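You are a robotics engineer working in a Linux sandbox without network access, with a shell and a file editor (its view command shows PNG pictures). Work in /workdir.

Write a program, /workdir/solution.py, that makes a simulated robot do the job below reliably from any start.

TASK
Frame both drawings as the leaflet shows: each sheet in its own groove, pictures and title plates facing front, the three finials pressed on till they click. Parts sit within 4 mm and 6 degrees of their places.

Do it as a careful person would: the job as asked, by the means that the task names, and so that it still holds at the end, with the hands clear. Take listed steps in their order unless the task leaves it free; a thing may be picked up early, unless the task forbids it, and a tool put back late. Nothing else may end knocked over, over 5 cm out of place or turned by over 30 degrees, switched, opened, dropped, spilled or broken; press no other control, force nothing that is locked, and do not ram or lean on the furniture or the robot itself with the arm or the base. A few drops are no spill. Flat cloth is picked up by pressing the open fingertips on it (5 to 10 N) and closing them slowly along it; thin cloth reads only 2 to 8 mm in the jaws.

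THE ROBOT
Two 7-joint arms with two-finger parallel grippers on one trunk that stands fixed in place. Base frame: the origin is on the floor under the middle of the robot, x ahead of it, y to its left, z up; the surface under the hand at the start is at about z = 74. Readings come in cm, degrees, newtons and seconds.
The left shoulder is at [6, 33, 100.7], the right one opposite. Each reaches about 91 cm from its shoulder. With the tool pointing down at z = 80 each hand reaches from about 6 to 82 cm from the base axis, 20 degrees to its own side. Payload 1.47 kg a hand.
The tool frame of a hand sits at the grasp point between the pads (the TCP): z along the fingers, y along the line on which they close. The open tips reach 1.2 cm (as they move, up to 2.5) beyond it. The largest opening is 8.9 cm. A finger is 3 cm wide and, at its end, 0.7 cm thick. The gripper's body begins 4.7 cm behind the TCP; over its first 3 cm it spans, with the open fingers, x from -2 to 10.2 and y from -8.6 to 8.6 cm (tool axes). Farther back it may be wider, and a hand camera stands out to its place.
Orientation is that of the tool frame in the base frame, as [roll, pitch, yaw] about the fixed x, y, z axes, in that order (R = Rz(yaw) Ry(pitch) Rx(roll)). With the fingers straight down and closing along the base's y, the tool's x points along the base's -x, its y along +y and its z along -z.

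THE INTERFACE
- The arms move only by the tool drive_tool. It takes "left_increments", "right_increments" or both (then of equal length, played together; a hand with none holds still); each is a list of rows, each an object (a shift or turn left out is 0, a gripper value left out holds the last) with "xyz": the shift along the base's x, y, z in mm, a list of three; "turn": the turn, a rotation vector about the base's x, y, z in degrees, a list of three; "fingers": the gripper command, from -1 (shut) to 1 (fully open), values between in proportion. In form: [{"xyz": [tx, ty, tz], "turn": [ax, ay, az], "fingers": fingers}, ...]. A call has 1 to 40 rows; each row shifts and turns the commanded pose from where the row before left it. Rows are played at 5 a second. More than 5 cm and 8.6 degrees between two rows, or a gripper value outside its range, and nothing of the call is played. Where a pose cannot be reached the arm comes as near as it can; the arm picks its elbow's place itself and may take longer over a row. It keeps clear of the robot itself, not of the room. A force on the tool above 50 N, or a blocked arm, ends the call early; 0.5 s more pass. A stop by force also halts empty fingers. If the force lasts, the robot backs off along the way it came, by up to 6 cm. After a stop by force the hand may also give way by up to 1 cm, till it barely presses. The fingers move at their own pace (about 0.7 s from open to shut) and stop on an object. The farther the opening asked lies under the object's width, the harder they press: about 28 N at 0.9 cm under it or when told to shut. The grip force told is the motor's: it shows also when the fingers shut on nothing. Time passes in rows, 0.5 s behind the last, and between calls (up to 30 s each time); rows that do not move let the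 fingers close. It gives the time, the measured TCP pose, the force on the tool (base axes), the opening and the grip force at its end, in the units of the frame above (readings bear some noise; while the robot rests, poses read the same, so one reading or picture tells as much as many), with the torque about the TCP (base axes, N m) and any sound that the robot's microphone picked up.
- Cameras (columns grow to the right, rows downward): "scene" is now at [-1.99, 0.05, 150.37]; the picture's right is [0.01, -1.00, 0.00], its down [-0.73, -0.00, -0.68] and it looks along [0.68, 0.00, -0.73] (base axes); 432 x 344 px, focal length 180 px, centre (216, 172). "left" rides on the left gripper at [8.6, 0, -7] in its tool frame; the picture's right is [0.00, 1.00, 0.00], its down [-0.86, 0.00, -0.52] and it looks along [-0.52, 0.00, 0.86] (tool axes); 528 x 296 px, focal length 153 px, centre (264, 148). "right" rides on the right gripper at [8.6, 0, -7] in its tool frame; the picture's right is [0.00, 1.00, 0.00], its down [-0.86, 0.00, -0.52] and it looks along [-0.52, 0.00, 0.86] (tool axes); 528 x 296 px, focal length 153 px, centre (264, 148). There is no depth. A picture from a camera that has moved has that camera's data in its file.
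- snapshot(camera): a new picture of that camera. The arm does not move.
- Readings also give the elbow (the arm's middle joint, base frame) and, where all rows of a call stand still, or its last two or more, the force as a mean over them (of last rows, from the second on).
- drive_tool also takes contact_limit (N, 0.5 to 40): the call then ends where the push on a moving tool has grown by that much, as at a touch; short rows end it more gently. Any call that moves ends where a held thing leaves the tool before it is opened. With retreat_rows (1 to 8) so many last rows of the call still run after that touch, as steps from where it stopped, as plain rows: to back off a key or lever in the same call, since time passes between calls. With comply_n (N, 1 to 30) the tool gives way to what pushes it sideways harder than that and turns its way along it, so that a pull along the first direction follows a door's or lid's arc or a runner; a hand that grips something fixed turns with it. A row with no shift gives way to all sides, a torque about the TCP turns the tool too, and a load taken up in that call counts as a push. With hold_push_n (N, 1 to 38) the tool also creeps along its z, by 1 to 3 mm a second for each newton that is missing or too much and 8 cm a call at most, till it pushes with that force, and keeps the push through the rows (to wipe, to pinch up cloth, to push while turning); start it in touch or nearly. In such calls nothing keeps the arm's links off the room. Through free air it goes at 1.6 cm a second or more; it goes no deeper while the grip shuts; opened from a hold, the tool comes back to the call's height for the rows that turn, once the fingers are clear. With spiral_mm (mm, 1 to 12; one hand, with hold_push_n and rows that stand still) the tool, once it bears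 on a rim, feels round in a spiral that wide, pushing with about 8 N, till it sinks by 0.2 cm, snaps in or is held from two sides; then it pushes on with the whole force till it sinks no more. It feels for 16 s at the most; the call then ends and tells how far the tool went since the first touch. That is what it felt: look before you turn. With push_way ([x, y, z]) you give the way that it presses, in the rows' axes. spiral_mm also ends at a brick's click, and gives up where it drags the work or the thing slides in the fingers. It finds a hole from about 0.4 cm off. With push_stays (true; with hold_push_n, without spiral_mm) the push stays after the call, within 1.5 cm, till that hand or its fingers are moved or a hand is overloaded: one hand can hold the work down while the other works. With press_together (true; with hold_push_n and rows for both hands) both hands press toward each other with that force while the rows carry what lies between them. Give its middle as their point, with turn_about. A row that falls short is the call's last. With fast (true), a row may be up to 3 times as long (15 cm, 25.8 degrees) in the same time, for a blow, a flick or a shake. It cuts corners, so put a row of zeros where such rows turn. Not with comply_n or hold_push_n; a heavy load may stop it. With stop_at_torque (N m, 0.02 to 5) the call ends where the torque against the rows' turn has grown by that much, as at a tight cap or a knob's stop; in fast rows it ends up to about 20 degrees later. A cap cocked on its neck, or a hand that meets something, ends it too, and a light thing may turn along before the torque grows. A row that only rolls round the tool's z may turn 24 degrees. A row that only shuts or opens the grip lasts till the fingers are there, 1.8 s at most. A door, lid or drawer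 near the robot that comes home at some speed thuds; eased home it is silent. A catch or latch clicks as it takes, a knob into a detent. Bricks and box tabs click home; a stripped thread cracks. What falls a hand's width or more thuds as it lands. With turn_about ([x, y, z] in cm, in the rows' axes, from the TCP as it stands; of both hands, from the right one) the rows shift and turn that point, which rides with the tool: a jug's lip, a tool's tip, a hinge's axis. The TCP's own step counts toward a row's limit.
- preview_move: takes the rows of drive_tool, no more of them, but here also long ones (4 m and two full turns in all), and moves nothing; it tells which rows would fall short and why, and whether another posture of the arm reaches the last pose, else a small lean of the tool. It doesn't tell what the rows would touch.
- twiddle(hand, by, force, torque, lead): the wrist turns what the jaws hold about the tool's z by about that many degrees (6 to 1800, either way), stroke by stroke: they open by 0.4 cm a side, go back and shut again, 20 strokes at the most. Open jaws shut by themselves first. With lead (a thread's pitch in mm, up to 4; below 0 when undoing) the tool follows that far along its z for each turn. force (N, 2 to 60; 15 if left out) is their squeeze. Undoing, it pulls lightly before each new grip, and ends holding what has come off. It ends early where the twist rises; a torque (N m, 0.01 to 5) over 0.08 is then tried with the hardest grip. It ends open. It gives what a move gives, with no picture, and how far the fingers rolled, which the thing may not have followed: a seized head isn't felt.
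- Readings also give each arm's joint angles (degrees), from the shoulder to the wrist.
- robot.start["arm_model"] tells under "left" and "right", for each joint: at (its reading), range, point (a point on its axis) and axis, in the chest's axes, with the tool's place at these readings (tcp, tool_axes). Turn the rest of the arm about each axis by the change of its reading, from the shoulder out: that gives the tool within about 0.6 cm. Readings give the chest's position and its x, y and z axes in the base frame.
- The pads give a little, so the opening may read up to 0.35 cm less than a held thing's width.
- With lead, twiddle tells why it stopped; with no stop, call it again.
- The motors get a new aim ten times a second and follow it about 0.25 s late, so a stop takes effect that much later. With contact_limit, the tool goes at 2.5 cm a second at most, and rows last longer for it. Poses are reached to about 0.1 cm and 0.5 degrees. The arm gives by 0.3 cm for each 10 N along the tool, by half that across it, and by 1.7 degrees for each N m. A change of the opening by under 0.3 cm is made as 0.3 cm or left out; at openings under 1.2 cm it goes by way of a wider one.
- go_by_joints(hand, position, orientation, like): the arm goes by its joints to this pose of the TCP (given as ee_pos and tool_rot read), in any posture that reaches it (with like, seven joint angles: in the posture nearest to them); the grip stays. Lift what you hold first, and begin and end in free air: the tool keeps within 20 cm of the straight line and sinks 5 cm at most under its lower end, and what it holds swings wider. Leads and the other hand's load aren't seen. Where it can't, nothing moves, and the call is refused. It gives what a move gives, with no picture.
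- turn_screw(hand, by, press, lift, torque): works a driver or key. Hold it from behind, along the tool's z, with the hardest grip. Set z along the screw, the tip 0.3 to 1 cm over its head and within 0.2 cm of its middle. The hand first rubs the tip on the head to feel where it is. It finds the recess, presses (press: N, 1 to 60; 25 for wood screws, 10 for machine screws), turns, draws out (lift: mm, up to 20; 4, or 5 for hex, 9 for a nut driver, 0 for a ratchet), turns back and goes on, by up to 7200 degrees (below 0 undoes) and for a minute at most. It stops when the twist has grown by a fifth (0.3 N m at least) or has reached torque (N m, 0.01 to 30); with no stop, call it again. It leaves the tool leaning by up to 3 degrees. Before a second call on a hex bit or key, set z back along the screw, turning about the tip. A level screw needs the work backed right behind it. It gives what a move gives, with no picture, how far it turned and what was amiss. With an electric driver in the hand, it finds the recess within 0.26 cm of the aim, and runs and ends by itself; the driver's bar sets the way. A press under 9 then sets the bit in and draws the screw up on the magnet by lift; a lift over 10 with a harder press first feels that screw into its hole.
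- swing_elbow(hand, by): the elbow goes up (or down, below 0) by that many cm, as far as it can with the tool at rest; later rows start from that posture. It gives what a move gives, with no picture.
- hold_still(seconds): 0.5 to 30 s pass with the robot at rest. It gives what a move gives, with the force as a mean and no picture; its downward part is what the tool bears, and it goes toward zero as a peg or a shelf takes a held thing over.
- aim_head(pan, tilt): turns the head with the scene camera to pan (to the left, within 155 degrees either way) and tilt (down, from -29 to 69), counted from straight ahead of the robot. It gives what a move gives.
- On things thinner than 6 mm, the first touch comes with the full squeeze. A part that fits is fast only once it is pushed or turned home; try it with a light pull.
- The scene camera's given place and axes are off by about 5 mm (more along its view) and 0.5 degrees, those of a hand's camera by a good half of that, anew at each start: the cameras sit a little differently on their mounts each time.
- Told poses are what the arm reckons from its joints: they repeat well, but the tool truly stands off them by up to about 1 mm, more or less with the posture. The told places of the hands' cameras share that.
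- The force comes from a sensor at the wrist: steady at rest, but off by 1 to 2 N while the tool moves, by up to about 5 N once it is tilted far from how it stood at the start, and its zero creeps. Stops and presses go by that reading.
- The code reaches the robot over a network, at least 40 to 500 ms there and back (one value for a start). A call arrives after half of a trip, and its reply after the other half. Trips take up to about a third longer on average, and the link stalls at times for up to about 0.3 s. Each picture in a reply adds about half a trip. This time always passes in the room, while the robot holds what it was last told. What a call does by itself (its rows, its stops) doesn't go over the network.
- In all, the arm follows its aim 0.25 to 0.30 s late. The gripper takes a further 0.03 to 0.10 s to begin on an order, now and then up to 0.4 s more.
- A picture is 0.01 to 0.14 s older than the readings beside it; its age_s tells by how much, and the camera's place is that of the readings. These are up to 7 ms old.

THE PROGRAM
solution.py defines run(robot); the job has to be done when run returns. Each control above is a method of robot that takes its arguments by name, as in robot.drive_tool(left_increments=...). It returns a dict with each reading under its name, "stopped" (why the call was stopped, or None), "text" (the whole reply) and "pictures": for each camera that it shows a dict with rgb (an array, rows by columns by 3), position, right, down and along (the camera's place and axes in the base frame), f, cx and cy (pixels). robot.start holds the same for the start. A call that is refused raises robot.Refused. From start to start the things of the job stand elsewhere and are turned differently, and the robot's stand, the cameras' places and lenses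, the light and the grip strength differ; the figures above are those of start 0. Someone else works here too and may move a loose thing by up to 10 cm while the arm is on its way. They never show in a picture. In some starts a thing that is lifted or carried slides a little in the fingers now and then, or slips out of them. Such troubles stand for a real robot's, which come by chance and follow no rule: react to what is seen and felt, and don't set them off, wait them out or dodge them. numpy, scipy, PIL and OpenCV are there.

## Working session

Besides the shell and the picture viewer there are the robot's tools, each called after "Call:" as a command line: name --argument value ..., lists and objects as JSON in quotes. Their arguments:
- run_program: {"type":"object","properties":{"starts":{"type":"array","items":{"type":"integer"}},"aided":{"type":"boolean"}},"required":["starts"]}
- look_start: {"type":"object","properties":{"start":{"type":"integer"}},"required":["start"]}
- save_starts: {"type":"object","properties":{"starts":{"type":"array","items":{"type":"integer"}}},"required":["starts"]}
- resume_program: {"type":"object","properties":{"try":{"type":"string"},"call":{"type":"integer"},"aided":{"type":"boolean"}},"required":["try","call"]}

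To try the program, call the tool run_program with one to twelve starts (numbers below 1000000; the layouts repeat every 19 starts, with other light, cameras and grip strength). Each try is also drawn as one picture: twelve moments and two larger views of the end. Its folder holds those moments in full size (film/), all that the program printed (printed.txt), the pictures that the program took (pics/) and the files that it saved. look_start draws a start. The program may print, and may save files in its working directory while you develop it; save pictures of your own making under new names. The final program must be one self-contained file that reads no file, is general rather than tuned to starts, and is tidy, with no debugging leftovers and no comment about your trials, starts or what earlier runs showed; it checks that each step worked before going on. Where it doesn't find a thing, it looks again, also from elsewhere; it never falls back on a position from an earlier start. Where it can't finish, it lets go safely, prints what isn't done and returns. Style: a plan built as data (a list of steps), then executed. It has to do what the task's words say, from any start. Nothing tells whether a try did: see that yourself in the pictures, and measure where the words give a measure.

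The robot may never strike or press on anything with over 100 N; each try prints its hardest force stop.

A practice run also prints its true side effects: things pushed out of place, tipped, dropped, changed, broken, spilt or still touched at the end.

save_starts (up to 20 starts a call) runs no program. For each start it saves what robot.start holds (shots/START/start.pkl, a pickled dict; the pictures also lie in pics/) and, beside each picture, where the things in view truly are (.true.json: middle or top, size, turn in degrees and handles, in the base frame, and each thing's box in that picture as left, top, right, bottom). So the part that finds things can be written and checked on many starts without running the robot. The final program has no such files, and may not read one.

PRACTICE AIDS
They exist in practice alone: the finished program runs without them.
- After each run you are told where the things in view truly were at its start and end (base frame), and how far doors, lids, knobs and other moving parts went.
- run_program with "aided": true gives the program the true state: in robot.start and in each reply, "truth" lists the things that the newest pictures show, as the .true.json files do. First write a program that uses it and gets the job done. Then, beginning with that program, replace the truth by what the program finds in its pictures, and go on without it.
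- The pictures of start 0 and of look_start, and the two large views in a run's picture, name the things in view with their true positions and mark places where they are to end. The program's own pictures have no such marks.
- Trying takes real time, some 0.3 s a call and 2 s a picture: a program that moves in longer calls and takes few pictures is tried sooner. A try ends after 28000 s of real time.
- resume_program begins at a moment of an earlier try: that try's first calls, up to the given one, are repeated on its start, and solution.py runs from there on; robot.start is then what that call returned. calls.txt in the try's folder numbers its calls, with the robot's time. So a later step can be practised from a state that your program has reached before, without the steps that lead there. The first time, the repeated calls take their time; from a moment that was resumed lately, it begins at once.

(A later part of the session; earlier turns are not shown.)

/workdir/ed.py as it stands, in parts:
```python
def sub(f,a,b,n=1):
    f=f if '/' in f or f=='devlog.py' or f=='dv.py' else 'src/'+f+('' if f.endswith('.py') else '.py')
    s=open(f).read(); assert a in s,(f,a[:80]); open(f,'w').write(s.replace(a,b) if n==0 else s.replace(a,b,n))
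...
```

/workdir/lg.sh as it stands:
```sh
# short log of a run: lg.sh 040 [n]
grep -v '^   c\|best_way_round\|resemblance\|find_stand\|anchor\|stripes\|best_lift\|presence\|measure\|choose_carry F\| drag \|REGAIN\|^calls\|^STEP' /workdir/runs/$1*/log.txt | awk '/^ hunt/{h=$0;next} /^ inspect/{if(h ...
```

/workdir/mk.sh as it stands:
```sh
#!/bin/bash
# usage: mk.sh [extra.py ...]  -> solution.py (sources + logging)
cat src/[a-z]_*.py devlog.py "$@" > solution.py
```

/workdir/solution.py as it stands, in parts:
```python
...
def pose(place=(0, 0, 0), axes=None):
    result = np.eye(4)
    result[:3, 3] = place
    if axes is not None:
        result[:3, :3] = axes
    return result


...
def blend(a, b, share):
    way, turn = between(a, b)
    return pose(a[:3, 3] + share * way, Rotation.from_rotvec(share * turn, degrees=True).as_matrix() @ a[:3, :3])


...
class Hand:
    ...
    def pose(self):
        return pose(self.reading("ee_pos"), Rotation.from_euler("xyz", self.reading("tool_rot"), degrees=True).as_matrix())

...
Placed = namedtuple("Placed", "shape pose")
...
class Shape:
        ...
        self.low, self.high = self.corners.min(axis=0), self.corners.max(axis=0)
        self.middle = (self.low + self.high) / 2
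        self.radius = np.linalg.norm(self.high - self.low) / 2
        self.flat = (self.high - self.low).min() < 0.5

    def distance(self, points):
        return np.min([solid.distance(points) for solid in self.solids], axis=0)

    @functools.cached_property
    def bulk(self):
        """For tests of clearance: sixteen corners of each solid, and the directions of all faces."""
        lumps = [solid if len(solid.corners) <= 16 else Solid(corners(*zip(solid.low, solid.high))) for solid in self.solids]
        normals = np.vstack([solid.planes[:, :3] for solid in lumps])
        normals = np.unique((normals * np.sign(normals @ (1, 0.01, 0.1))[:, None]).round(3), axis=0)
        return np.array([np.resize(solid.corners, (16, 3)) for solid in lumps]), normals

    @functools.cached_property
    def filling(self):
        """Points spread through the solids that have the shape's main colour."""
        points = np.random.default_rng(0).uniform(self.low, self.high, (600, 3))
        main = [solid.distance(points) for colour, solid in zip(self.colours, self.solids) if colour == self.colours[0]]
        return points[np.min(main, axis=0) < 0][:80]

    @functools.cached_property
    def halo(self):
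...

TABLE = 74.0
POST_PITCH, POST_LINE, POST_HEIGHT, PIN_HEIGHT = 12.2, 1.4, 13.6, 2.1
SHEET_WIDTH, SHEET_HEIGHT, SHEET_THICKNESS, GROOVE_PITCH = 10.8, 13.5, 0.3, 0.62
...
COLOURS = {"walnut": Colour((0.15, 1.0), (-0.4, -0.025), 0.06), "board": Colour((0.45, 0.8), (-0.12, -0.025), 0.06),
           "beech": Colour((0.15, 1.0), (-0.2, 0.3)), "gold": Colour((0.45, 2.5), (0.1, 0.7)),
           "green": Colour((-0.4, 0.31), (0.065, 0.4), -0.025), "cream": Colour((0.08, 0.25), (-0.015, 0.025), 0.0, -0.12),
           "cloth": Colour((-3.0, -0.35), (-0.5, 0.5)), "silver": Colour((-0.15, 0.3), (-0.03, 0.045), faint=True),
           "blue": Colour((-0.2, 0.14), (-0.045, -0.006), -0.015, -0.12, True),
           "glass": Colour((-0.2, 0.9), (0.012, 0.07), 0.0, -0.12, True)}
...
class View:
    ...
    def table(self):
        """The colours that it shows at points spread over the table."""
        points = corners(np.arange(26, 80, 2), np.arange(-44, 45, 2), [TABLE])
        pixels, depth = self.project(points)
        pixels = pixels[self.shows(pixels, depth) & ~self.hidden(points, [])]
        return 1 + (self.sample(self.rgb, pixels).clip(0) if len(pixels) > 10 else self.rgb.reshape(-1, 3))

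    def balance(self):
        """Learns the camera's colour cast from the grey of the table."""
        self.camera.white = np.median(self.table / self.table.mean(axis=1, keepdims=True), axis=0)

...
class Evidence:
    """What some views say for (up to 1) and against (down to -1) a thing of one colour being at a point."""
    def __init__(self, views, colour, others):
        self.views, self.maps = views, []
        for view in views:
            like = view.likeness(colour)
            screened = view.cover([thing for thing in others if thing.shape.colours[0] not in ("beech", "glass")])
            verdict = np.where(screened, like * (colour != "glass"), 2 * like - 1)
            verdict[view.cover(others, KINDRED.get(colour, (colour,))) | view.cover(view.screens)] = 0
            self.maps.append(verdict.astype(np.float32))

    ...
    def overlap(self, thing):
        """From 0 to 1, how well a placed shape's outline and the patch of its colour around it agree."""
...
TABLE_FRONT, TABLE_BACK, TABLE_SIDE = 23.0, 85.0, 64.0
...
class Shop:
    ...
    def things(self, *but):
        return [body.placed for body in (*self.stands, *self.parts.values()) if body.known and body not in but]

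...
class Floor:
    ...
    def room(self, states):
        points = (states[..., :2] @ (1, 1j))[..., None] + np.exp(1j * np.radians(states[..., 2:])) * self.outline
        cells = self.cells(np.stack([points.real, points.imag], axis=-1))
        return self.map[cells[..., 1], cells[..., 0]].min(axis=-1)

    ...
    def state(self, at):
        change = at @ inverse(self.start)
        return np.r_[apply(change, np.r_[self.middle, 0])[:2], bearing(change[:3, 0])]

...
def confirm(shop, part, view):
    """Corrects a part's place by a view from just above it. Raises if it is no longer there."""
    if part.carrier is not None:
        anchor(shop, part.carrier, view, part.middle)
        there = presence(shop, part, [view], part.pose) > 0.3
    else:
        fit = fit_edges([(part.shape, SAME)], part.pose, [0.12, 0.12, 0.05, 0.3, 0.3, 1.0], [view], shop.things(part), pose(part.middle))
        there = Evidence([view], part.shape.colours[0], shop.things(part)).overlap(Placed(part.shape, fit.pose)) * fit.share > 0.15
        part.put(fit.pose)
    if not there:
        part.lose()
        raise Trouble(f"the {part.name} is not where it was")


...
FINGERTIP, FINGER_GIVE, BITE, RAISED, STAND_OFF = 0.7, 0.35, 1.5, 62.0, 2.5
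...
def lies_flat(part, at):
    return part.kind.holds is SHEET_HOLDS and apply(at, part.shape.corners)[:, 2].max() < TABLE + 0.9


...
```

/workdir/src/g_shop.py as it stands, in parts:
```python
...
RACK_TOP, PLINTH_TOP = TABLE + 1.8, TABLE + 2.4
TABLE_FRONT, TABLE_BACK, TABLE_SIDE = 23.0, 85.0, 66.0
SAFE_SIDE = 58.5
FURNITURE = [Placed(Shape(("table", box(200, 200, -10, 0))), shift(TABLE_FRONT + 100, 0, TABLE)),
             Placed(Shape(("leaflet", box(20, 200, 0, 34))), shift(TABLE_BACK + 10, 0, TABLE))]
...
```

```bash
cd /workdir; cat src/l_sheets.py devlog.py
```

```text
# ---------------------------------------------------------------------------- parts that cannot be gripped as they lie

FINGERTIP, FINGER_GIVE, BITE, RAISED, STAND_OFF = 0.7, 0.35, 1.5, 62.0, 2.5

# path: tool poses from free air to the grip
Lift = namedtuple("Lift", "path opening hold pried")


class Edge:
    """The top edge of a lying sheet. It is raised about the hinge: a frame on the lower face at the
    sheet's foot, with z toward the top and y out of the upper face."""

    def __init__(self, at, aside, camera):
        self.at, self.camera = at, camera
        self.hinge = at @ (SAME if at[2, 1] > 0 else HALF_TURN) @ shift(aside, -SHEET_THICKNESS / 2)
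        self.slope = np.degrees(np.arctan2(self.hinge[2, 2], self.hinge[2, 1]))

    def tool(self, slope, pitch, depth, gap, opening, above=0.0):
        """The tool at a pitch, with the edge at a slope, `depth` inside the fingertips and `gap` over the lower pad."""
        corner = self.hinge @ spin(X, self.slope - slope) @ shift(0, above, SHEET_HEIGHT)
        return corner @ spin(X, slope - pitch) @ spin(Y, 180) @ shift(0, opening / 2 - gap, depth - tip_reach(opening)) @ self.camera

    def ending(self, path, slope, opening, pried=False):
        grip = self.tool(slope, slope, BITE, (opening - SHEET_THICKNESS) / 2, opening)
        raised = self.hinge @ spin(X, self.slope - slope) @ inverse(self.hinge) @ self.at
        return Lift(path + [grip], opening, Hold(inverse(raised) @ grip, SHEET_THICKNESS, 2.2, 0), pried)

    def scoop(self, pitch, depth, opening=3.0):
        """With one finger under an edge that is off the ground, and up with it."""
        hook = [self.tool(self.slope, pitch, inside, 0.25, opening) for inside in (depth - 3.5, depth)]
        arc = [self.tool(*angles, depth, 0.0, opening) for angles in np.linspace((self.slope + 3, pitch), (RAISED - 6, RAISED), 9)]
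        return self.ending(hook + arc, RAISED, opening)

    def pry(self, away, opening=4.0):
        """A flat sheet is pushed against a rack and up with the back of one finger, and sinks onto the other."""
        def pushing(slope, depth=0.0, beyond=0.0):
            pitch = np.interp(slope, (10, 80), (90, 55))
            return self.tool(slope, pitch, depth, opening + FINGERTIP + beyond, opening, SHEET_THICKNESS / 2)

        path = [pushing(0, depth, away + 1.5) for depth in (-2.5, 0)] + [pushing(slope) for slope in np.linspace(0, 80, 33)]
        return self.ending(path + [moved(path[-1], 0.6 * Z)], RAISED + 8, opening, True)


def rack_sides(shop):
    """The poses of a sheet that lies on the table with its foot against the middle of a side of a rack."""
    return [levelled(rack.pose, TABLE + SHEET_THICKNESS / 2) @ spin(Z, 90 * quarter) @ frame(rack.shape.high[quarter % 2] * X, X, Y)
            for rack in shop.racks.values() for quarter in range(4)]


def facing_like(at, other):
    return at if at[2, 1] * other[2, 1] > 0 else at @ HALF_TURN


def lies_flat(part, at):
    return part.kind.holds is SHEET_HOLDS and apply(at, part.shape.corners)[:, 2].max() < TABLE + 0.9


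def lifts(shop, part, lying):
    """The ways to raise a sheet that lies at a pose, each with what speaks against it."""
    for at, camera in itertools.product(ways_up(part, lying), (SAME, HALF_TURN)):
        if lies_flat(part, at):
            for side in rack_sides(shop):
                along, _, away = apply(inverse(side) @ at, SHEET_HEIGHT * Z) - SHEET_HEIGHT * Z
                if abs(along) < 9.5 and -0.5 < away < 2 * STAND_OFF and at[:3, 2] @ side[:3, 2] > 0.98:
                    yield 0, Edge(facing_like(side @ shift(along), at), 0, camera).pry(away)
        elif at[2, 2] > -0.05 and abs(at[2, 0]) < 0.2:
            for aside, pitch, depth in itertools.product(both_ways(0, 2.5), (55, 45, 35), (1.2, 0.8)):
                yield 3 * abs(aside) + 0.2 * (55 - pitch) + 15 * (1.2 - depth), Edge(at, aside, camera).scoop(pitch, depth)


def effort_along(hand, lift, obstacles):
    """What speaks against the path of a lift; infinite where the gripper has no room or the arm fails."""
    marks = lift.path[:2] + lift.path[2:-1:len(lift.path) // 8] + lift.path[-1:]
    gaps = []
    for tool in marks + [moved(marks[0], z * Z) for z in RISES[1:]]:
        gaps.append(obstacles.gap(gripper(lift.opening), tool))
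        if gaps[-1] < 0.1 or lean(tool) > MOST_LEAN:
            return np.inf
    ends = [(joints, hand.chain.follow(marks, joints)) for joints in postures(hand, marks[0], obstacles)]
    return min((max(strain(first), strain(last)) for first, last in ends if last is not None), default=np.inf) + 3 / np.mean(gaps)


def best_lift(shop, part, lying):
    """The cost, the hand's carry and the lift by which a sheet that lies at a pose best gets to its seat."""
    best = (np.inf, None, None)
    for hand in shop.hands.values():
        seat = seat_stance(shop, hand, part)
        for cost, lift in sorted(lifts(shop, part, lying), key=lambda pair: pair[0]):
            if cost < best[0]:
                cost += part.failures(hand, lift.path[-1]) + effort_along(hand, lift, seat.obstacles)
            if cost < best[0] and cost + seat.grasp(lift.hold).cost < best[0]:
                grasp = seat.grasp(lift.hold)
                best = (cost + grasp.cost, Carry(cost, hand, lift.hold, lift.path[-1], grasp.tool), lift)
    return best


def raise_sheet(shop, part, carry, lift):
    """Raises the top edge of a lying sheet and grips it."""
    hand, path = carry.hand, lift.path
    part.shunned.append((hand, path[-1]))
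    travel(shop, hand, above(shop, hand, moved(path[0], -3 * Z), lift.opening), lift.opening, path[1::8] + path[-1:])
    hand.move(path[0], rest=1)
    if lift.pried:
        if not hand.move(hand.corrected(moved(path[1], -0.6 * Z)), pace=0.2, contact_limit=1.5):
            hand.nudge(0.7 * Z, rest=1)
        error = between(path[1], hand.pose)[0] * Z + FINGER_GIVE * unit(between(path[1], path[2])[0])
        path = [moved(tool, error) for tool in path]
    told = [*map(hand.corrected, path)]
    blocked = hand.move(*told[1:3], pace=0.4, contact_limit=8) or hand.move(*told[3:-1], pace=1.0, rest=3, contact_limit=12)
    if not blocked:
        hand.move(told[-1], pace=0.8, contact_limit=6)
        hand.fingers(0)
        if abs(hand.opening - SHEET_THICKNESS) < 0.18:
            part.take_up(carry, inverse(carry.hold.tool), (0.3, 2.5))
            part.gripped = shift(z=-0.4) @ part.place
            hand.nudge(2.0 * Z, pace=0.7)
            return
    hand.move(above(shop, hand, hand.aim, lift.opening), opening=lift.opening, pace=0.7)
    raise Trouble(f"the {part.name} could not be raised")


def courses_to_rack(shop, part, floor):
    """The best ways over the table to where a flat sheet is pried up, each with what speaks against it."""
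    goals = [floor.state(facing_like(side @ shift(along, 0, STAND_OFF), at) @ inverse(at) @ part.pose)
             for side in rack_sides(shop) for along in both_ways(0, 4, 7) for at in ways_up(part, part.pose)]
    best = np.inf
    for length, course in floor.courses([goal for goal in goals if floor.room(goal) > 1.0]):
        if 0.3 * length > best + 12:
            break
        cost = 0.3 * length + best_lift(shop, part, course[-1])[0]
        best = min(best, cost)
        yield cost, course


def courses_off(shop, part, floor):
    """The straight ways on which a part comes clear of what it rests on, each with what speaks against it."""
    others = Obstacles(shop.things(part))
    least = min(others.gap(part.shape, part.pose), 0) - 0.2
    for way in map(heading, bearing(max(part.pose[:3, :3].T, key=lambda axis: np.hypot(*axis[:2]))) + np.arange(0, 360, 15)):
        course = [moved(part.pose, step * way) for step in range(25)]
        course = list(itertools.takewhile(lambda at: others.gap(part.shape, at) > least, course))
        costs = [steps + 10 * max(3 - floor.room(floor.state(at)), 0) for steps, at in enumerate(course)][4:]
        if costs:
            yield min(costs), course[:5 + np.argmin(costs)]


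def edges_of(part):
    """For each edge of a flat part, the step from its middle to the edge and the edge's direction."""
    (across, up), (width, height) = part.pose[:3, ::2][:, :2].T, (part.shape.high - part.shape.low)[::2]
    return [(end * size / 2 * axis, other) for axis, other, size in ((across, up, width), (up, across, height)) for end in (-1, 1)]


def fingertips_at(spot, side, tilt, opening, way=None):
    """The tool pose with the lowest corners of the fingertips on a spot or, given a way, a little short of it."""
    tool = pointing_down((0, 0, 0), side, tilt)
    tips = apply(tool, corners((-1.5, 1.5), both_ways(opening / 2 + FINGERTIP), [tip_reach(opening)]))
    low = tips[tips[:, 2] < tips[:, 2].min() + 0.1].mean(axis=0)
    return moved(tool, spot - low - (0 if way is None else (((tips - low) @ way).max() + 0.8) * way))


def pushing_holds(shop, part, way):
    """Ways to set the fingertips behind the edge of a flat part that trails as it moves along a way."""
    out, along = min(edges_of(part), key=lambda edge: edge[0] @ way / np.linalg.norm(edge[0]))
    ahead, spot, itself = unit(-out * (1, 1, 0)), part.middle + out, Obstacles([part.placed])
    ground = shop.ground(circle(*spot - 1.5 * ahead, 1.0))[:, 2].max() + 0.1
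    styles = [(0.0, (90, -90), 6), (0.0, (0, 180), 10)]
    if abs(along[2]) < 0.3 and part.shape.radius > 8:
        styles.append((6.0, (0, 180), 0))
    for (opening, sides, cost), z, tilt in itertools.product(styles, {ground, max(ground, spot[2] - 1)}, both_ways(0, 15, 30)):
        for side in sides:
            tool = fingertips_at(np.r_[spot[:2], z], bearing(ahead) + side, tilt, opening, ahead)
            if ahead @ way > 0.9 and min(itself.gap(gripper(opening), moved(tool, rise * Z)) for rise in RISES) > 0.2:
                yield Hold(inverse(part.pose) @ tool, 0.0, opening, cost + 0.2 * abs(tilt) + 2 * (z - ground) + 150 * (1 - ahead @ way))


def pressing_holds(part, course):
    """Ways to press on a part. A sheet is pressed with the corners of the open fingertips, best at its high end and
    where they stay on it as they creep; anything else with the shut fingertips."""
    size, back = part.shape.high - part.shape.low, inverse(part.pose)
    if part.kind.holds is not SHEET_HOLDS:
        for share, side, tilt in itertools.product(both_ways(0.05, 0.22), range(0, 360, 30), both_ways(8, 30)):
            spot = part.middle + share * size.max() * part.pose[:3, size.argmax()] + size.min() / 2 * Z
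            yield Hold(back @ fingertips_at(spot, side, tilt, 0.0), size.min(), 0.0, 20 + 20 * abs(share) + 0.1 * abs(tilt))
        return
    for (out, along), share, opening in itertools.product(edges_of(part), (0.2, 0.55, 0.87), (FULL_OPENING, 5.0)):
        spots = apply(back, part.middle + share * out + np.outer((-1, 1), along) * (opening + FINGERTIP) / 2)
        if abs(part.pose[2, 1]) > 0.8 and abs(along[2]) < 0.1 and part.shape.distance(spots).max() < 0:
            steps = np.array([apply(inverse(a) @ b, spots) - spots for a, b in zip(course, course[1:])])
            crept = spots + 1.5 * steps / np.linalg.norm(steps + 1e-6, axis=2, keepdims=True) * (1, 0, 1)
            cost = 25 + 30 * (part.shape.distance(crept) > 0).mean() + 2 * (FULL_OPENING - opening)
            cost += 6 * (part.middle[2] - TABLE) - 8 * share * out[2]
            for side, tilt in itertools.product((0, 180), both_ways(8, 25)):
                tool = fingertips_at(part.middle + share * out + size.min() / 2 * Z, bearing(out) + side, tilt, opening)
                yield Hold(back @ tool, size.min(), opening, cost + 0.3 * abs(tilt))


def best_slide(shop, part):
    """How best to slide a part: a flat sheet to a rack; or else into the open."""
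    floor, best = Floor(shop, part, shop.cloth), Shove(np.inf)
    for courses in (courses_to_rack, courses_off)[not lies_flat(part, part.pose):]:
        for cost, course in sorted(courses(shop, part, floor), key=lambda pair: pair[0]):
            if cost < best.cost:
                touches = [*pressing_holds(part, course)]
                if part.shape.flat and courses is courses_off:
                    touches += pushing_holds(shop, part, unit(between(course[0], course[-1])[0]))
                shove = best_shove(shop, part, course, touches, best.cost - cost)
                best = best if shove.hand is None else shove._replace(cost=shove.cost + cost)
        if best.hand is not None:
            break
    return best


def drag(shop, part):
    """Slides a part under the fingertips or before them."""
    _, hand, hold, course = best_slide(shop, part)
    if hand is None:
        raise Blocked(f"the {part.name} cannot be moved as it lies")
    tools, pressed = [at @ hold.tool for at in course], hold.width > 0
    part.shunned.append((hand, tools[0]))
    travel(shop, hand, above(shop, hand, tools[0], hold.opening), hold.opening, tools[::4])
    touched = hand.move(hand.corrected(moved(tools[0], -(2.0 if pressed else 0.5) * Z)), pace=0.3, contact_limit=1.5)
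    with contextlib.suppress(Slipped):
        if pressed:
            hand.move(*[at_height(tool, hand.aim[2, 3]) for tool in tools[:1] * 3 + tools], pace=0.8, hold_push_n=5, push_way=[0, 0, -1])
            hand.aim = hand.pose
        else:
            hand.nudge((0.1 if touched else 0.5) * Z, rest=1)
            hand.nudge(between(tools[0], tools[-1])[0], pace=0.5, contact_limit=3.5)
        hand.nudge(1.5 * Z)
    part.put(course[-1])
    hand.move(above(shop, hand, hand.aim, hold.opening))


def recover(shop, part):
    """Raises a lying sheet, or slides a part that cannot be gripped to a better place."""
    cost, carry, lift = best_lift(shop, part, part.pose) if part.kind.holds is SHEET_HOLDS else (np.inf, None, None)
    if cost < AWKWARD:
        raise_sheet(shop, part, carry, lift)
    else:
        drag(shop, part)


# ---- dev logging
import pickle as _pk, time as _tm, traceback as _tb
np.set_printoptions(precision=2,suppress=True,linewidth=200)
_LOG=open('log.txt','w'); _N=[0,0]; _S=[None]
def _log(*a): _LOG.write(' '.join(map(str,a))+'\n'); _LOG.flush()
def _state(shop):
    def car(b): return None if b.carrier is None else getattr(b.carrier,'name',None) or b.carrier.side
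    return {'bodies':{b.name:(b.place,car(b),getattr(b,'last_seen',None),getattr(b,'gripped',None),getattr(b,'doubt',None)) for b in [shop.plinth,*shop.racks.values(),*shop.parts.values()]},
            'pics':{n:p.picture for n,p in shop.parts.items()},'cloth':[t.pose for t in shop.cloth],'cams':{n:(c.offset,c.white) for n,c in shop.cameras.items()},'aims':{n:h.aim for n,h in shop.hands.items()}}
_call=Link.call
def _c(self,name,**k):
    _N[1]+=1; o=_call(self,name,**k); sd=k.get('hand') or ('left' if 'left_increments' in k else 'right'); rows=k.get(sd+'_increments',[])
    _log(f"   c{_N[1]} t{o['t']:.1f} {name[:5]} {sd[0]} n{len(rows)}",o[sd+'_ee_pos'],'F',o[sd+'_contact_force'],'op',o[sd+'_opening'],(o['stopped'] or '')[:45],o.get('heard') or '')
    return o
Link.call=_c
def _look(self,name):
    _S[0]=self; got={}
    rb=self.link.robot
    class P:
        def snapshot(_,camera): got['o']=rb.snapshot(camera=camera); return got['o']
    self.link.robot=P()
    try: v=_look0(self,name)
    finally: self.link.robot=rb
    _N[0]+=1; _N[1]+=1; v.n=_N[0]; v.truth=got['o'].get('truth'); _T[0]=v.truth
    _pk.dump({'pic':got['o']['pictures'][name],'cam':name,'last':{k:x for k,x in self.link.last.items() if k not in('pictures','arm_model')},'truth':v.truth,'state':_state(self)},open(f'v{_N[0]:03d}.pkl','wb'))
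    _log(f'   c{_N[1]} view {_N[0]} {name}'); return v
_look0=Shop.look; Shop.look=_look; _T=[None]
def _err(b):
    if not _T[0] or not b.known: return ''
    key={'drawing':'study','pane':'pane','plate':'plate','plinth':'plinth'}.get(getattr(getattr(b,'kind',None),'name','plinth'),getattr(getattr(b,'kind',None),'name',''))
    m=b.middle if b.shape is not PLINTH else apply(b.pose,-1.2*Z); c=[t for t in _T[0] if key in t['name']]
    if not c: return ''
    t=min(c,key=lambda t:np.linalg.norm(m-t['centre'])); return f"err {m-t['centre']} yaw {wrap(bearing(b.pose[:3,0])-t['yaw']):.1f} tilt {t['tilt']}"
def _wrap(name,fmt):
    f=globals()[name]
    def g(*a,**k):
        t0=_tm.process_time(); pre=fmt(a,None,True) if fmt.__code__.co_argcount==3 else None
        try: r=f(*a,**k)
        except Trouble as e: _log(f' !{name}: {e}'); raise
        _log(f' {name}',fmt(a,r,pre) if fmt.__code__.co_argcount==3 else fmt(a,r),f'[{_tm.process_time()-t0:.1f}s]'); return r
    globals()[name]=g
_wrap('anchor',lambda a,r:f'{a[1].name} share {r.share:.2f} len {r.length:.0f} at {a[1].pose[:3,3]} {bearing(a[1].pose[:3,0]):.1f} '+(_err(a[1]) if a[1].shape is PLINTH else ''))
_wrap('presence',lambda a,r:f'{a[1].name} {r:.2f}')
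_wrap('hunt',lambda a,r:f'{a[1].name} {r.merit:.2f} {apply(r.pose,a[1].shape.middle)} up {r.pose[2,:3]}')
_wrap('best_way_round',lambda a,r:f'{a[1].name} {r.merit:.2f} {apply(r.pose,a[1].shape.middle)} up {r.pose[2,:3]}')
_wrap('stripes',lambda a,r:f'{r}')
_wrap('inspect',lambda a,r:f'{a[1].name} {r} '+_err(a[1]))
_wrap('find_stand',lambda a,r:f'{a[1].name} {r} '+(f'{a[1].pose[:3,3]} {bearing(a[1].pose[:3,0]):.1f}' if r else ''))
_wrap('learn_mount',lambda a,r:f'{untwist(a[1][0].camera.offset)}')
_wrap('best_slide',lambda a,r:r.hand and f'{r.hand.side} cost {r.cost:.0f} {"press" if r.hold.width else "push"} op {r.hold.opening} lean {lean(r.course[0]@r.hold.tool):.0f} by {between(r.course[0],r.course[-1])[0]}')
_wrap('choose_carry',lambda a,r:r is not None and f'{r.hand.side} cost {r.cost:.1f} hold {r.hold.cost} w {r.hold.width} cam {bearing(r.take[:3,0]):.0f} lean {lean(r.take):.0f} -> {bearing(r.leave[:3,0]):.0f} {lean(r.leave):.0f} {r.stop is not None}')
_wrap('best_lift',lambda a,r:f'{apply(a[2],a[1].shape.middle)} {r[0]:.1f} '+(f'{r[1].hand.side} pry {r[2].pried} lean {lean(r[2].path[1]):.0f}' if r[1] else ''))
_wrap('resemblance',lambda a,r:f'{r:.2f}')
_wrap('drag',lambda a,r:f'{a[1].middle} {bearing(a[1].pose[:3,2]):.0f}')
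_wrap('measure',lambda a,r,pre:a[2].place.copy() if pre is True else f'{a[2].name} moved in tool {untwist(a[2].place@inverse(pre))} over seat {untwist(inverse(seat_of(a[0],a[2]))@a[2].pose)[:5]} '+_err(a[2]))
_attempt=attempt
def attempt(shop,step):
    _S[0]=shop
    if _FROM:
        if step.words!=_FROM[0]: return True
        st=_pk.loads(_FROM.pop()); _FROM.clear()
        B={b.name:b for b in [shop.plinth,*shop.racks.values(),*shop.parts.values()]}; B.update(shop.hands); B['rail']=B['top rail']
        for n,(pl,car,ls,gr,*db) in st['bodies'].items(): B[n].place,B[n].carrier,B[n].last_seen,B[n].gripped,B[n].doubt=pl,B.get(car),ls,gr,(db or [None])[0]
        for n,(o,w) in st['cams'].items(): shop.cameras[n].offset,shop.cameras[n].white=o,w
        for n,p in st.get('pics',{}).items(): B[n].picture=p
        shop.cloth=[Placed(TUFT,p) for p in st.get('cloth',[])]
        for n,a in st['aims'].items(): shop.hands[n].aim=a
    _log('STEP',step.words,f'c{_N[1]}'); _pk.dump(_state(shop),open(f'state_c{_N[1]}.pkl','wb'))
    ok=_attempt(shop,step); _log('DONE' if ok else 'FAILED',step.words)
    return ok or (_SKIP and 'post' not in step.words and 'kit' not in step.words and 'plinth' not in step.words)
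_FROM=[]; _SKIP=False
_regain=regain
def regain(shop):
    _log(' REGAIN'); _regain(shop)
_wrap('insert',lambda a,r:f'{a[2].name} height {height_over_seat(a[0],a[2]):.2f}')
_run=run
def run(robot):
    _pk.dump({k:v for k,v in robot.start.items() if k!='pictures'},open('start.pkl','wb'))
    try: _run(robot)
    except SystemExit: pass
    except Exception: print(_tb.format_exc()[-900:]); _log(_tb.format_exc())
    print('calls',_N[1],'views',_N[0],'cpu',round(_tm.process_time()))
_cs=check_seated
def check_seated(shop,hand,part):
    got=[]; lk=shop.look; shop.look=lambda n:(got.append(lk(n)),got[-1])[1]
    try: _cs(shop,hand,part)
    finally:
        del shop.look
        if got and part.known:
            at=part.pose; f=fit_edges([(part.shape,SAME)],at,[0.25,0.25,0.3,3,2,2] if part.shape.radius<5 else [0.2,0.2,0.3,1,0.5,1],got,shop.things(part),pose(part.middle))
            _log(f' seated {part.name} share {f.share:.2f} len {f.length:.0f} off {apply(inverse(at)@f.pose,part.shape.middle)-part.shape.middle} {apart(at,f.pose)[1]:.1f}')
```

```bash
cd /workdir; cat t/cs.py t/s7.py t/s3.py; cat dv.py | head -80; cat ed.py; ./lg.sh 046 30
```

```text
exec(open('/workdir/dv.py').read())
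import re
def cases(run,pat='.'):
    out=[]
    for d in sorted(glob.glob(f'/workdir/runs/{run}*')):
        L=open(d+'/log.txt').read().split('\n')
        for i,l in enumerate(L):
            m=re.match(r'RELEASED (.*?) \d',l)
            if not m or not re.search(pat,m[1]): continue
            views=[];after=None;seen=False;ok=None;c=None
            for x in L[i+1:]:
                if x.startswith('STEP') and c is None: c=int(x.split()[-1][1:])
                v=re.match(r'   c\d+ view (\d+) (\w+)',x)
                if v and not seen and c is not None: views.append((int(v[1]),v[2]))
                if v and seen and after is None: after=int(v[1])
                if x.startswith(' inspect') and 'True' in x: seen=True
                if x.startswith(('DONE','FAILED')) and ok is None: ok=x.startswith('DONE')
                if ok is not None and (after or not seen): break
            out.append(dict(run=d.split('/')[-1],name=m[1],views=views,after=after,ok=ok,call=c))
    return out
def scene_of(c):
    sh,_=replay(c['run'],c['after'] or c['views'][-1][0]); parked(sh); return sh,sh.parts[c['name']]
def tile(c,k=1,w=110,h=80,sc=1.45):
    sh,p=scene_of(c); n=c['views'][min(k,len(c['views'])-1)][0]; v=replay(c['run'],n)[1]
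    mid=p.middle if p.known else p.last_seen[:3,3]*(1,1,0)+77*Z
    x,y=np.clip(v.project(mid)[0],(w,h),v.size-(w,h)).astype(int)
    return overlay(v,[p.placed] if p.known else [],[],(x-w,y-h,x+w,y+h),sc,label=f"{c['run'][-2:]} {c['name']} {'ok' if c['ok'] else 'FAIL'}")
def sheet_cases(pat='.'):
    for c in pickle.load(open('/workdir/tmp/sheetcases.pkl','rb')):
        tag=c['run'][-2:]+' '+c['name']
        if 'pose' in c and re.search(pat,tag):
            sh,_=replay(c['run'],c['views'][0][0]); parked(sh); p=sh.parts[c['name']]; p.put(c['pose']); yield tag,sh,p
def plan_view(sh,p,label='',extra=(),S=6,R=21):
    im=Image.new('RGB',(2*R*S,2*R*S),'white'); D=ImageDraw.Draw(im); m=p.middle
    px=lambda P:[tuple(q) for q in np.c_[R*S-(P[:,1]-m[1])*S,R*S-(P[:,0]-m[0])*S]]
    def poly(shape,at,**k):
        for so in shape.solids:
            P=apply(at,so.corners); D.polygon(px(P[ConvexHull(P[:,:2],qhull_options='QJ').vertices]),**k)
    for b in sh.stands: poly(*b.placed,fill='wheat')
    for t in sh.cloth: poly(*t,fill='lightblue')
    for t in sh.things(p,*sh.stands): poly(*t,fill='brown')
    poly(*p.placed,outline='blue')
    for t in extra: poly(*t,outline='red')
    P=apply(p.pose,corners((-5.4,5.4),(0,),(0,13.5)))
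    for q,z in zip(px(P),P[:,2]): D.text(q,f'{z-74:.1f}',fill='black')
    D.text((2,2),label,fill='red'); return im
exec(open('/workdir/t/cs.py').read())
def at_step(run,name,k):
    L=open(rdir(run)+'/log.txt').read(); i=[m.start() for m in re.finditer(r' inspect .*True',L)][k]
    ns=[int(x) for x in re.findall(r'view (\d+) [lr]',L[:i])][-2:]
    sh,_=replay(run,ns[-1]); V=[replay(run,n)[1] for n in ns]; parked(sh); p=sh.parts[name]
    s=hunt(sh,p,V,p.middle,13); p.put(right_way_round(sh,p,V,s.pose,p.pose)); return sh,p
if __name__=='__main__' and not sys.argv[0].endswith('x.py'):
  ims=[]
  for run,name,k in (('045_*','right backing',1),('045_*','right backing',4),('046_*','left drawing',3),('046_*','left drawing',5)):
    sh,p=at_step(run,name,k); r=best_slide(sh,p); g=gripper(r.hold.opening); tips=Shape(*[('b',g.solids[i]) for i in (0,3,8)])
    print(run,k,best_lift(sh,p,p.pose)[0],best_lift(sh,p,r.course[-1])[0],len(r.course))
    ims.append(plan_view(sh,p,run,[Placed(p.shape,c) for c in r.course[2::3]+r.course[-1:]]+[Placed(tips,r.course[0]@r.hold.tool)],S=8))
  side(ims,cols=4)
exec(open('/workdir/t/cs.py').read())
ims=[]
for tag,sh,p in sheet_cases(sys.argv[1] if sys.argv[1:] else '.'):
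    if abs(p.pose[2,1])<0.5 and choose_carry(sh,p): continue
    t0=time.time(); r=best_slide(sh,p)
    print(tag,r.hand and f'{r.hand.side} cost {r.cost:.0f} {"press" if r.hold.width else "push"} op {r.hold.opening} lean {lean(r.course[0]@r.hold.tool):.0f} by {between(r.course[0],r.course[-1])[0]} tip {underside(gripper(r.hold.opening),r.course[0]@r.hold.tool)-74:.1f}',f'{time.time()-t0:.0f}s',flush=True)
    if r.hand:
        g=gripper(r.hold.opening); tips=Shape(*[('b',g.solids[i]) for i in (0,3,8)])
        ims.append(plan_view(sh,p,tag,[Placed(p.shape,r.course[-1]),Placed(tips,r.course[0]@r.hold.tool)]))
side(ims,cols=5)
# offline development helpers
import glob,pickle,json,sys,time
src=''.join(open(f).read() for f in sorted(glob.glob('/workdir/src/[a-z]_*.py')))
exec(compile(src,'all','exec'),globals())
from PIL import Image, ImageDraw
np.set_printoptions(precision=2,suppress=True,linewidth=200)
def rundir(s): return f'/workdir/runs/{"013" if s<10 else "014"}_start{s}'
def toolpose(last,side): return pose(last[side+'_ee_pos'],Rotation.from_euler('xyz',last[side+'_tool_rot'],degrees=True).as_matrix())
def loadview(f,cam):
    o=pickle.load(open(f,'rb')); last=o['last']
    scr=[Placed(gripper(last[s+'_opening']),toolpose(last,s)) for s in('left','right')]
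    v=View(cam,o['pic'],scr); v.last=last; v.truth=o['truth']; v.file=f
    return v
def overlay(v,things,others=(),crop=None,sc=3,col='lime',at=None,label=None):
    l,t,r,b=crop or (0,0,*v.size)
    im=Image.fromarray(v.rgb.astype(np.uint8)).crop((l,t,r,b)).resize((int((r-l)*sc),int((b-t)*sc)),Image.BICUBIC); D=ImageDraw.Draw(im)
    for th in things:
        p=v.probe([th],[x for x in things if x is not th]+list(others),2)
        if p is None: continue
        for px,n,ln in zip(p.pixels,p.normals,p.lengths):
            d=n[::-1]*(-1,1)*ln*2.2; a=(px-d-(l,t))*sc; e=(px+d-(l,t))*sc
            D.line([*a,*e],fill=col)
    if label: D.text((3,3),label,fill='red')
    return im
def side(ims,out='/workdir/tmp/m.png',cols=None):
    cols=cols or len(ims)
    w=max(i.width for i in ims);h=max(i.height for i in ims)
    W=Image.new('RGB',(cols*w,-(-len(ims)//cols)*h))
    for i,im in enumerate(ims): W.paste(im,((i%cols)*w,(i//cols)*h))
    W.save(out)
def truths(s):
    T={}
    for f in glob.glob(rundir(s)+'/*.pkl'):
        for t in pickle.load(open(f,'rb'))['truth']: T[(t['name'],tuple(t['centre']))]=t
    return list(T.values())
def true_rack(T,sign):
    t=[t for t in T if ('pot s' if sign>0 else 'leaf s') in t['name']][0]; b=[t for t in T if 'backing' in t['name'] and t['centre'][1]*sign>0][0]
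    R=spin(Z,t['yaw']+90); return pose(np.array(t['centre'][:2]+[75.8])-apply(R,[-10.5,6*sign,0]),R[:3,:3])
def true_plinth(T):
    t=[t for t in T if 'plinth' in t['name']][0]; return pose(t['centre'][:2]+[76.4])@spin(Z,t['yaw'])
def restore(sh,st):
    B={b.name:b for b in [sh.plinth,*sh.racks.values(),*sh.parts.values()]}; B.update(sh.hands); B['rail']=B['top rail']
    for n,(pl,car,ls,*gr) in st['bodies'].items():
        B[n].gripped,B[n].doubt=(gr+[None,None])[:2]; B[n].place=pl; B[n].carrier=B.get(car); B[n].last_seen=ls
    for n,(o,w) in st['cams'].items(): sh.cameras[n].offset=o; sh.cameras[n].white=w
    for n,p in st.get('pics',{}).items(): B[n].picture=p
    sh.cloth=[Placed(TUFT,p) for p in st.get('cloth',[])]
    for n,a in st['aims'].items(): sh.hands[n].aim=a
def rdir(r): return glob.glob(f'/workdir/runs/{r}')[0] if '_' in str(r) else glob.glob(f'/workdir/runs/{int(r):03d}_*')[0]
def replay(r,n,state=None):
    """shop as it was when view n was taken, and that view"""
    d=rdir(r); o=pickle.load(open(f'{d}/v{n:03d}.pkl','rb'))
    class Rb:
        start=pickle.load(open(f'{d}/start.pkl','rb'))
        class Refused(Exception): pass
        def snapshot(self,camera): return {'pictures':{camera:o['pic']}}
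    sh=Shop(Rb()); sh.link.last=dict(o['last']); restore(sh,o['state']); v=sh.look(o['cam']); v.truth=o['truth']; v.n=n
    if state is not None: restore(sh,pickle.load(open(f'{d}/state_c{state}.pkl','rb')))
    return sh,v
def setpose(sh,h,g,q=None):
    q=h.rest if q is None else q
    l=sh.link.last; l[h.side+'_ee_pos']=g[:3,3]; l[h.side+'_tool_rot']=Rotation.from_matrix(g[:3,:3]).as_euler('xyz',degrees=True); l[h.side+'_joint angles']=q; h.aim=g
def parked(sh):
    for h in sh.hands.values(): setpose(sh,h,h.park)
def raw(r,n,crop=None,sc=2):
    im=Image.fromarray(pickle.load(open(f'{rdir(r)}/v{n:03d}.pkl','rb'))['pic']['rgb'])
    if crop: im=im.crop(crop)
    im=im.resize((int(im.width*sc),int(im.height*sc)),Image.BICUBIC); ImageDraw.Draw(im).text((3,3),f'{r} v{n}',fill='red'); return im
def sub(f,a,b,n=1):
    f=f if '/' in f or f=='devlog.py' or f=='dv.py' else 'src/'+f+('' if f.endswith('.py') else '.py')
    s=open(f).read(); assert a in s,(f,a[:80]); open(f,'w').write(s.replace(a,b) if n==0 else s.replace(a,b,n))
def fn(f,name,new):
    """replace a top-level def/class by name"""
    import re
    f=f if f.startswith('src/') else 'src/'+f+('' if f.endswith('.py') else '.py'); s=open(f).read()
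    m=re.search(r'^(def|class) '+name+r'\b.*?(?=^\S|\Z)',s,re.S|re.M); assert m,(f,name)
    end=m.end()
    if s[end:end+1]==')': raise Exception('odd')
    open(f,'w').write((s[:m.start()]+(new.strip('\n')+'\n\n\n' if new else '')+s[end:]).rstrip('\n')+'\n')
 hunt 0.85 [62.78 22.35 78.38] up [ 0.01 -0.94 -0.33]
 inspect True err [-0.22 -0.14 0.14] yaw -0.0 tilt 110
 best_slide left cost 78 press op 5.0 lean 8 by [ 9.02 -11.98 0. ]
 hunt 0.89 [68.15 14.63 76.12] up [ 0.14 0.98 -0.17]
 inspect True err [-0.25 -0.17 0.12] yaw 0.0 tilt 99
 best_slide left cost 22 push op 6.0 lean 0 by [ 0.79 -8.97 0. ]
 hunt 0.98 [68.6 13.24 74.21] up [-0. -1. 0.]
 inspect True err [-0.2 -0.16 0.11] yaw -0.3 tilt 90
 best_slide left cost 54 press op 8.9 lean 8 by [ 7.15 2.38 -0. ]
 inspect True err [-0.29 -0.14 0.11] yaw 0.3 tilt 90
 best_slide left cost 45 press op 8.9 lean 8 by [ 0.82 0.19 -0. ]
 inspect True err [-0.23 -0.19 0.11] yaw 0.1 tilt 90
 best_slide left cost 47 press op 8.9 lean 8 by [ 0.49 -0.39 -0. ]
 inspect True err [-0.22 -0.12 0.1 ] yaw 0.4 tilt 90
 best_slide left cost 46 press op 8.9 lean 8 by [ 0.35 -0.43 0. ]
 inspect True err [-0.24 -0.2 0.09] yaw 0.2 tilt 90
 best_slide left cost 47 press op 8.9 lean 8 by [ 0.44 -0.61 0. ]
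fit the left drawing: the does not come to lie well
 inspect True err [-0.28 -0.19 0.12] yaw 0.2 tilt 90
 insert height 2.09
 seated share 0.81 len 29 off [ 0.01 -0.01 0.16] 0.2
RESULT True
```

```bash
cd /workdir; cp -r src old/src_049; ./py - <<'E'
from ed import *
sub('l_sheets','''    for courses in (courses_to_rack, courses_off)[not lies_flat(part, part.pose):]:
''','''    plans = [courses_to_rack, courses_off] if lies_flat(part, part.pose) else [courses_off]
    for courses in plans if floor.room(floor.state(part.pose)) > 0.7 else plans[::-1]:
''')
sub('l_sheets','''    tools, pressed = [at @ hold.tool for at in course], hold.width > 0
''','''    tools, pressed = [at @ hold.tool for at in (*course, blend(*course[-2:], 1 + FINGER_GIVE))], hold.width > 0
''')
sub('k_fit','''        there = Evidence([view], part.shape.colours[0], shop.things(part)).overlap(Placed(part.shape, fit.pose)) * fit.share > 0.15
''','''        overlap = Evidence([view], part.shape.colours[0], shop.things(part)).overlap(Placed(part.shape, fit.pose))
        there = fit.share * max(overlap, 0.35 * COLOURS[part.shape.colours[0]].faint) > 0.15
''')
sub('d_sight','''    def balance(self):''','''    @functools.cached_property
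    def beyond(self):
        """A mask of the pixels that look past the working part of the table."""
        pixels = np.stack(np.meshgrid(*map(np.arange, self.size)), axis=-1)
        rays = np.dstack([(pixels - self.centre) / self.focal, np.ones(pixels.shape[:2])]) @ self.pose[:3, :3].T
        x = self.pose[0, 3] + rays[..., 0] * (TABLE - self.pose[2, 3]) / np.minimum(rays[..., 2], -1e-3)
        return (x > TABLE_BACK) | (x < TABLE_FRONT - 3)

    def balance(self):''')
sub('e_hunt','''            self.maps.append(''','''            verdict[view.beyond & COLOURS[colour].faint] = 0
            self.maps.append(''')
sub('g_shop','''TABLE_FRONT, TABLE_BACK, TABLE_SIDE = 23.0, 85.0, 66.0
SAFE_SIDE = 58.5
''','')
sub('c_shapes','''TABLE = 74.0
''','''TABLE, TABLE_FRONT, TABLE_BACK, TABLE_SIDE, SAFE_SIDE = 74.0, 23.0, 85.0, 66.0, 58.5
''')
E
./mk.sh; ./py -c "import ast;ast.parse(open('solution.py').read())"
```

```text
(no output)
```

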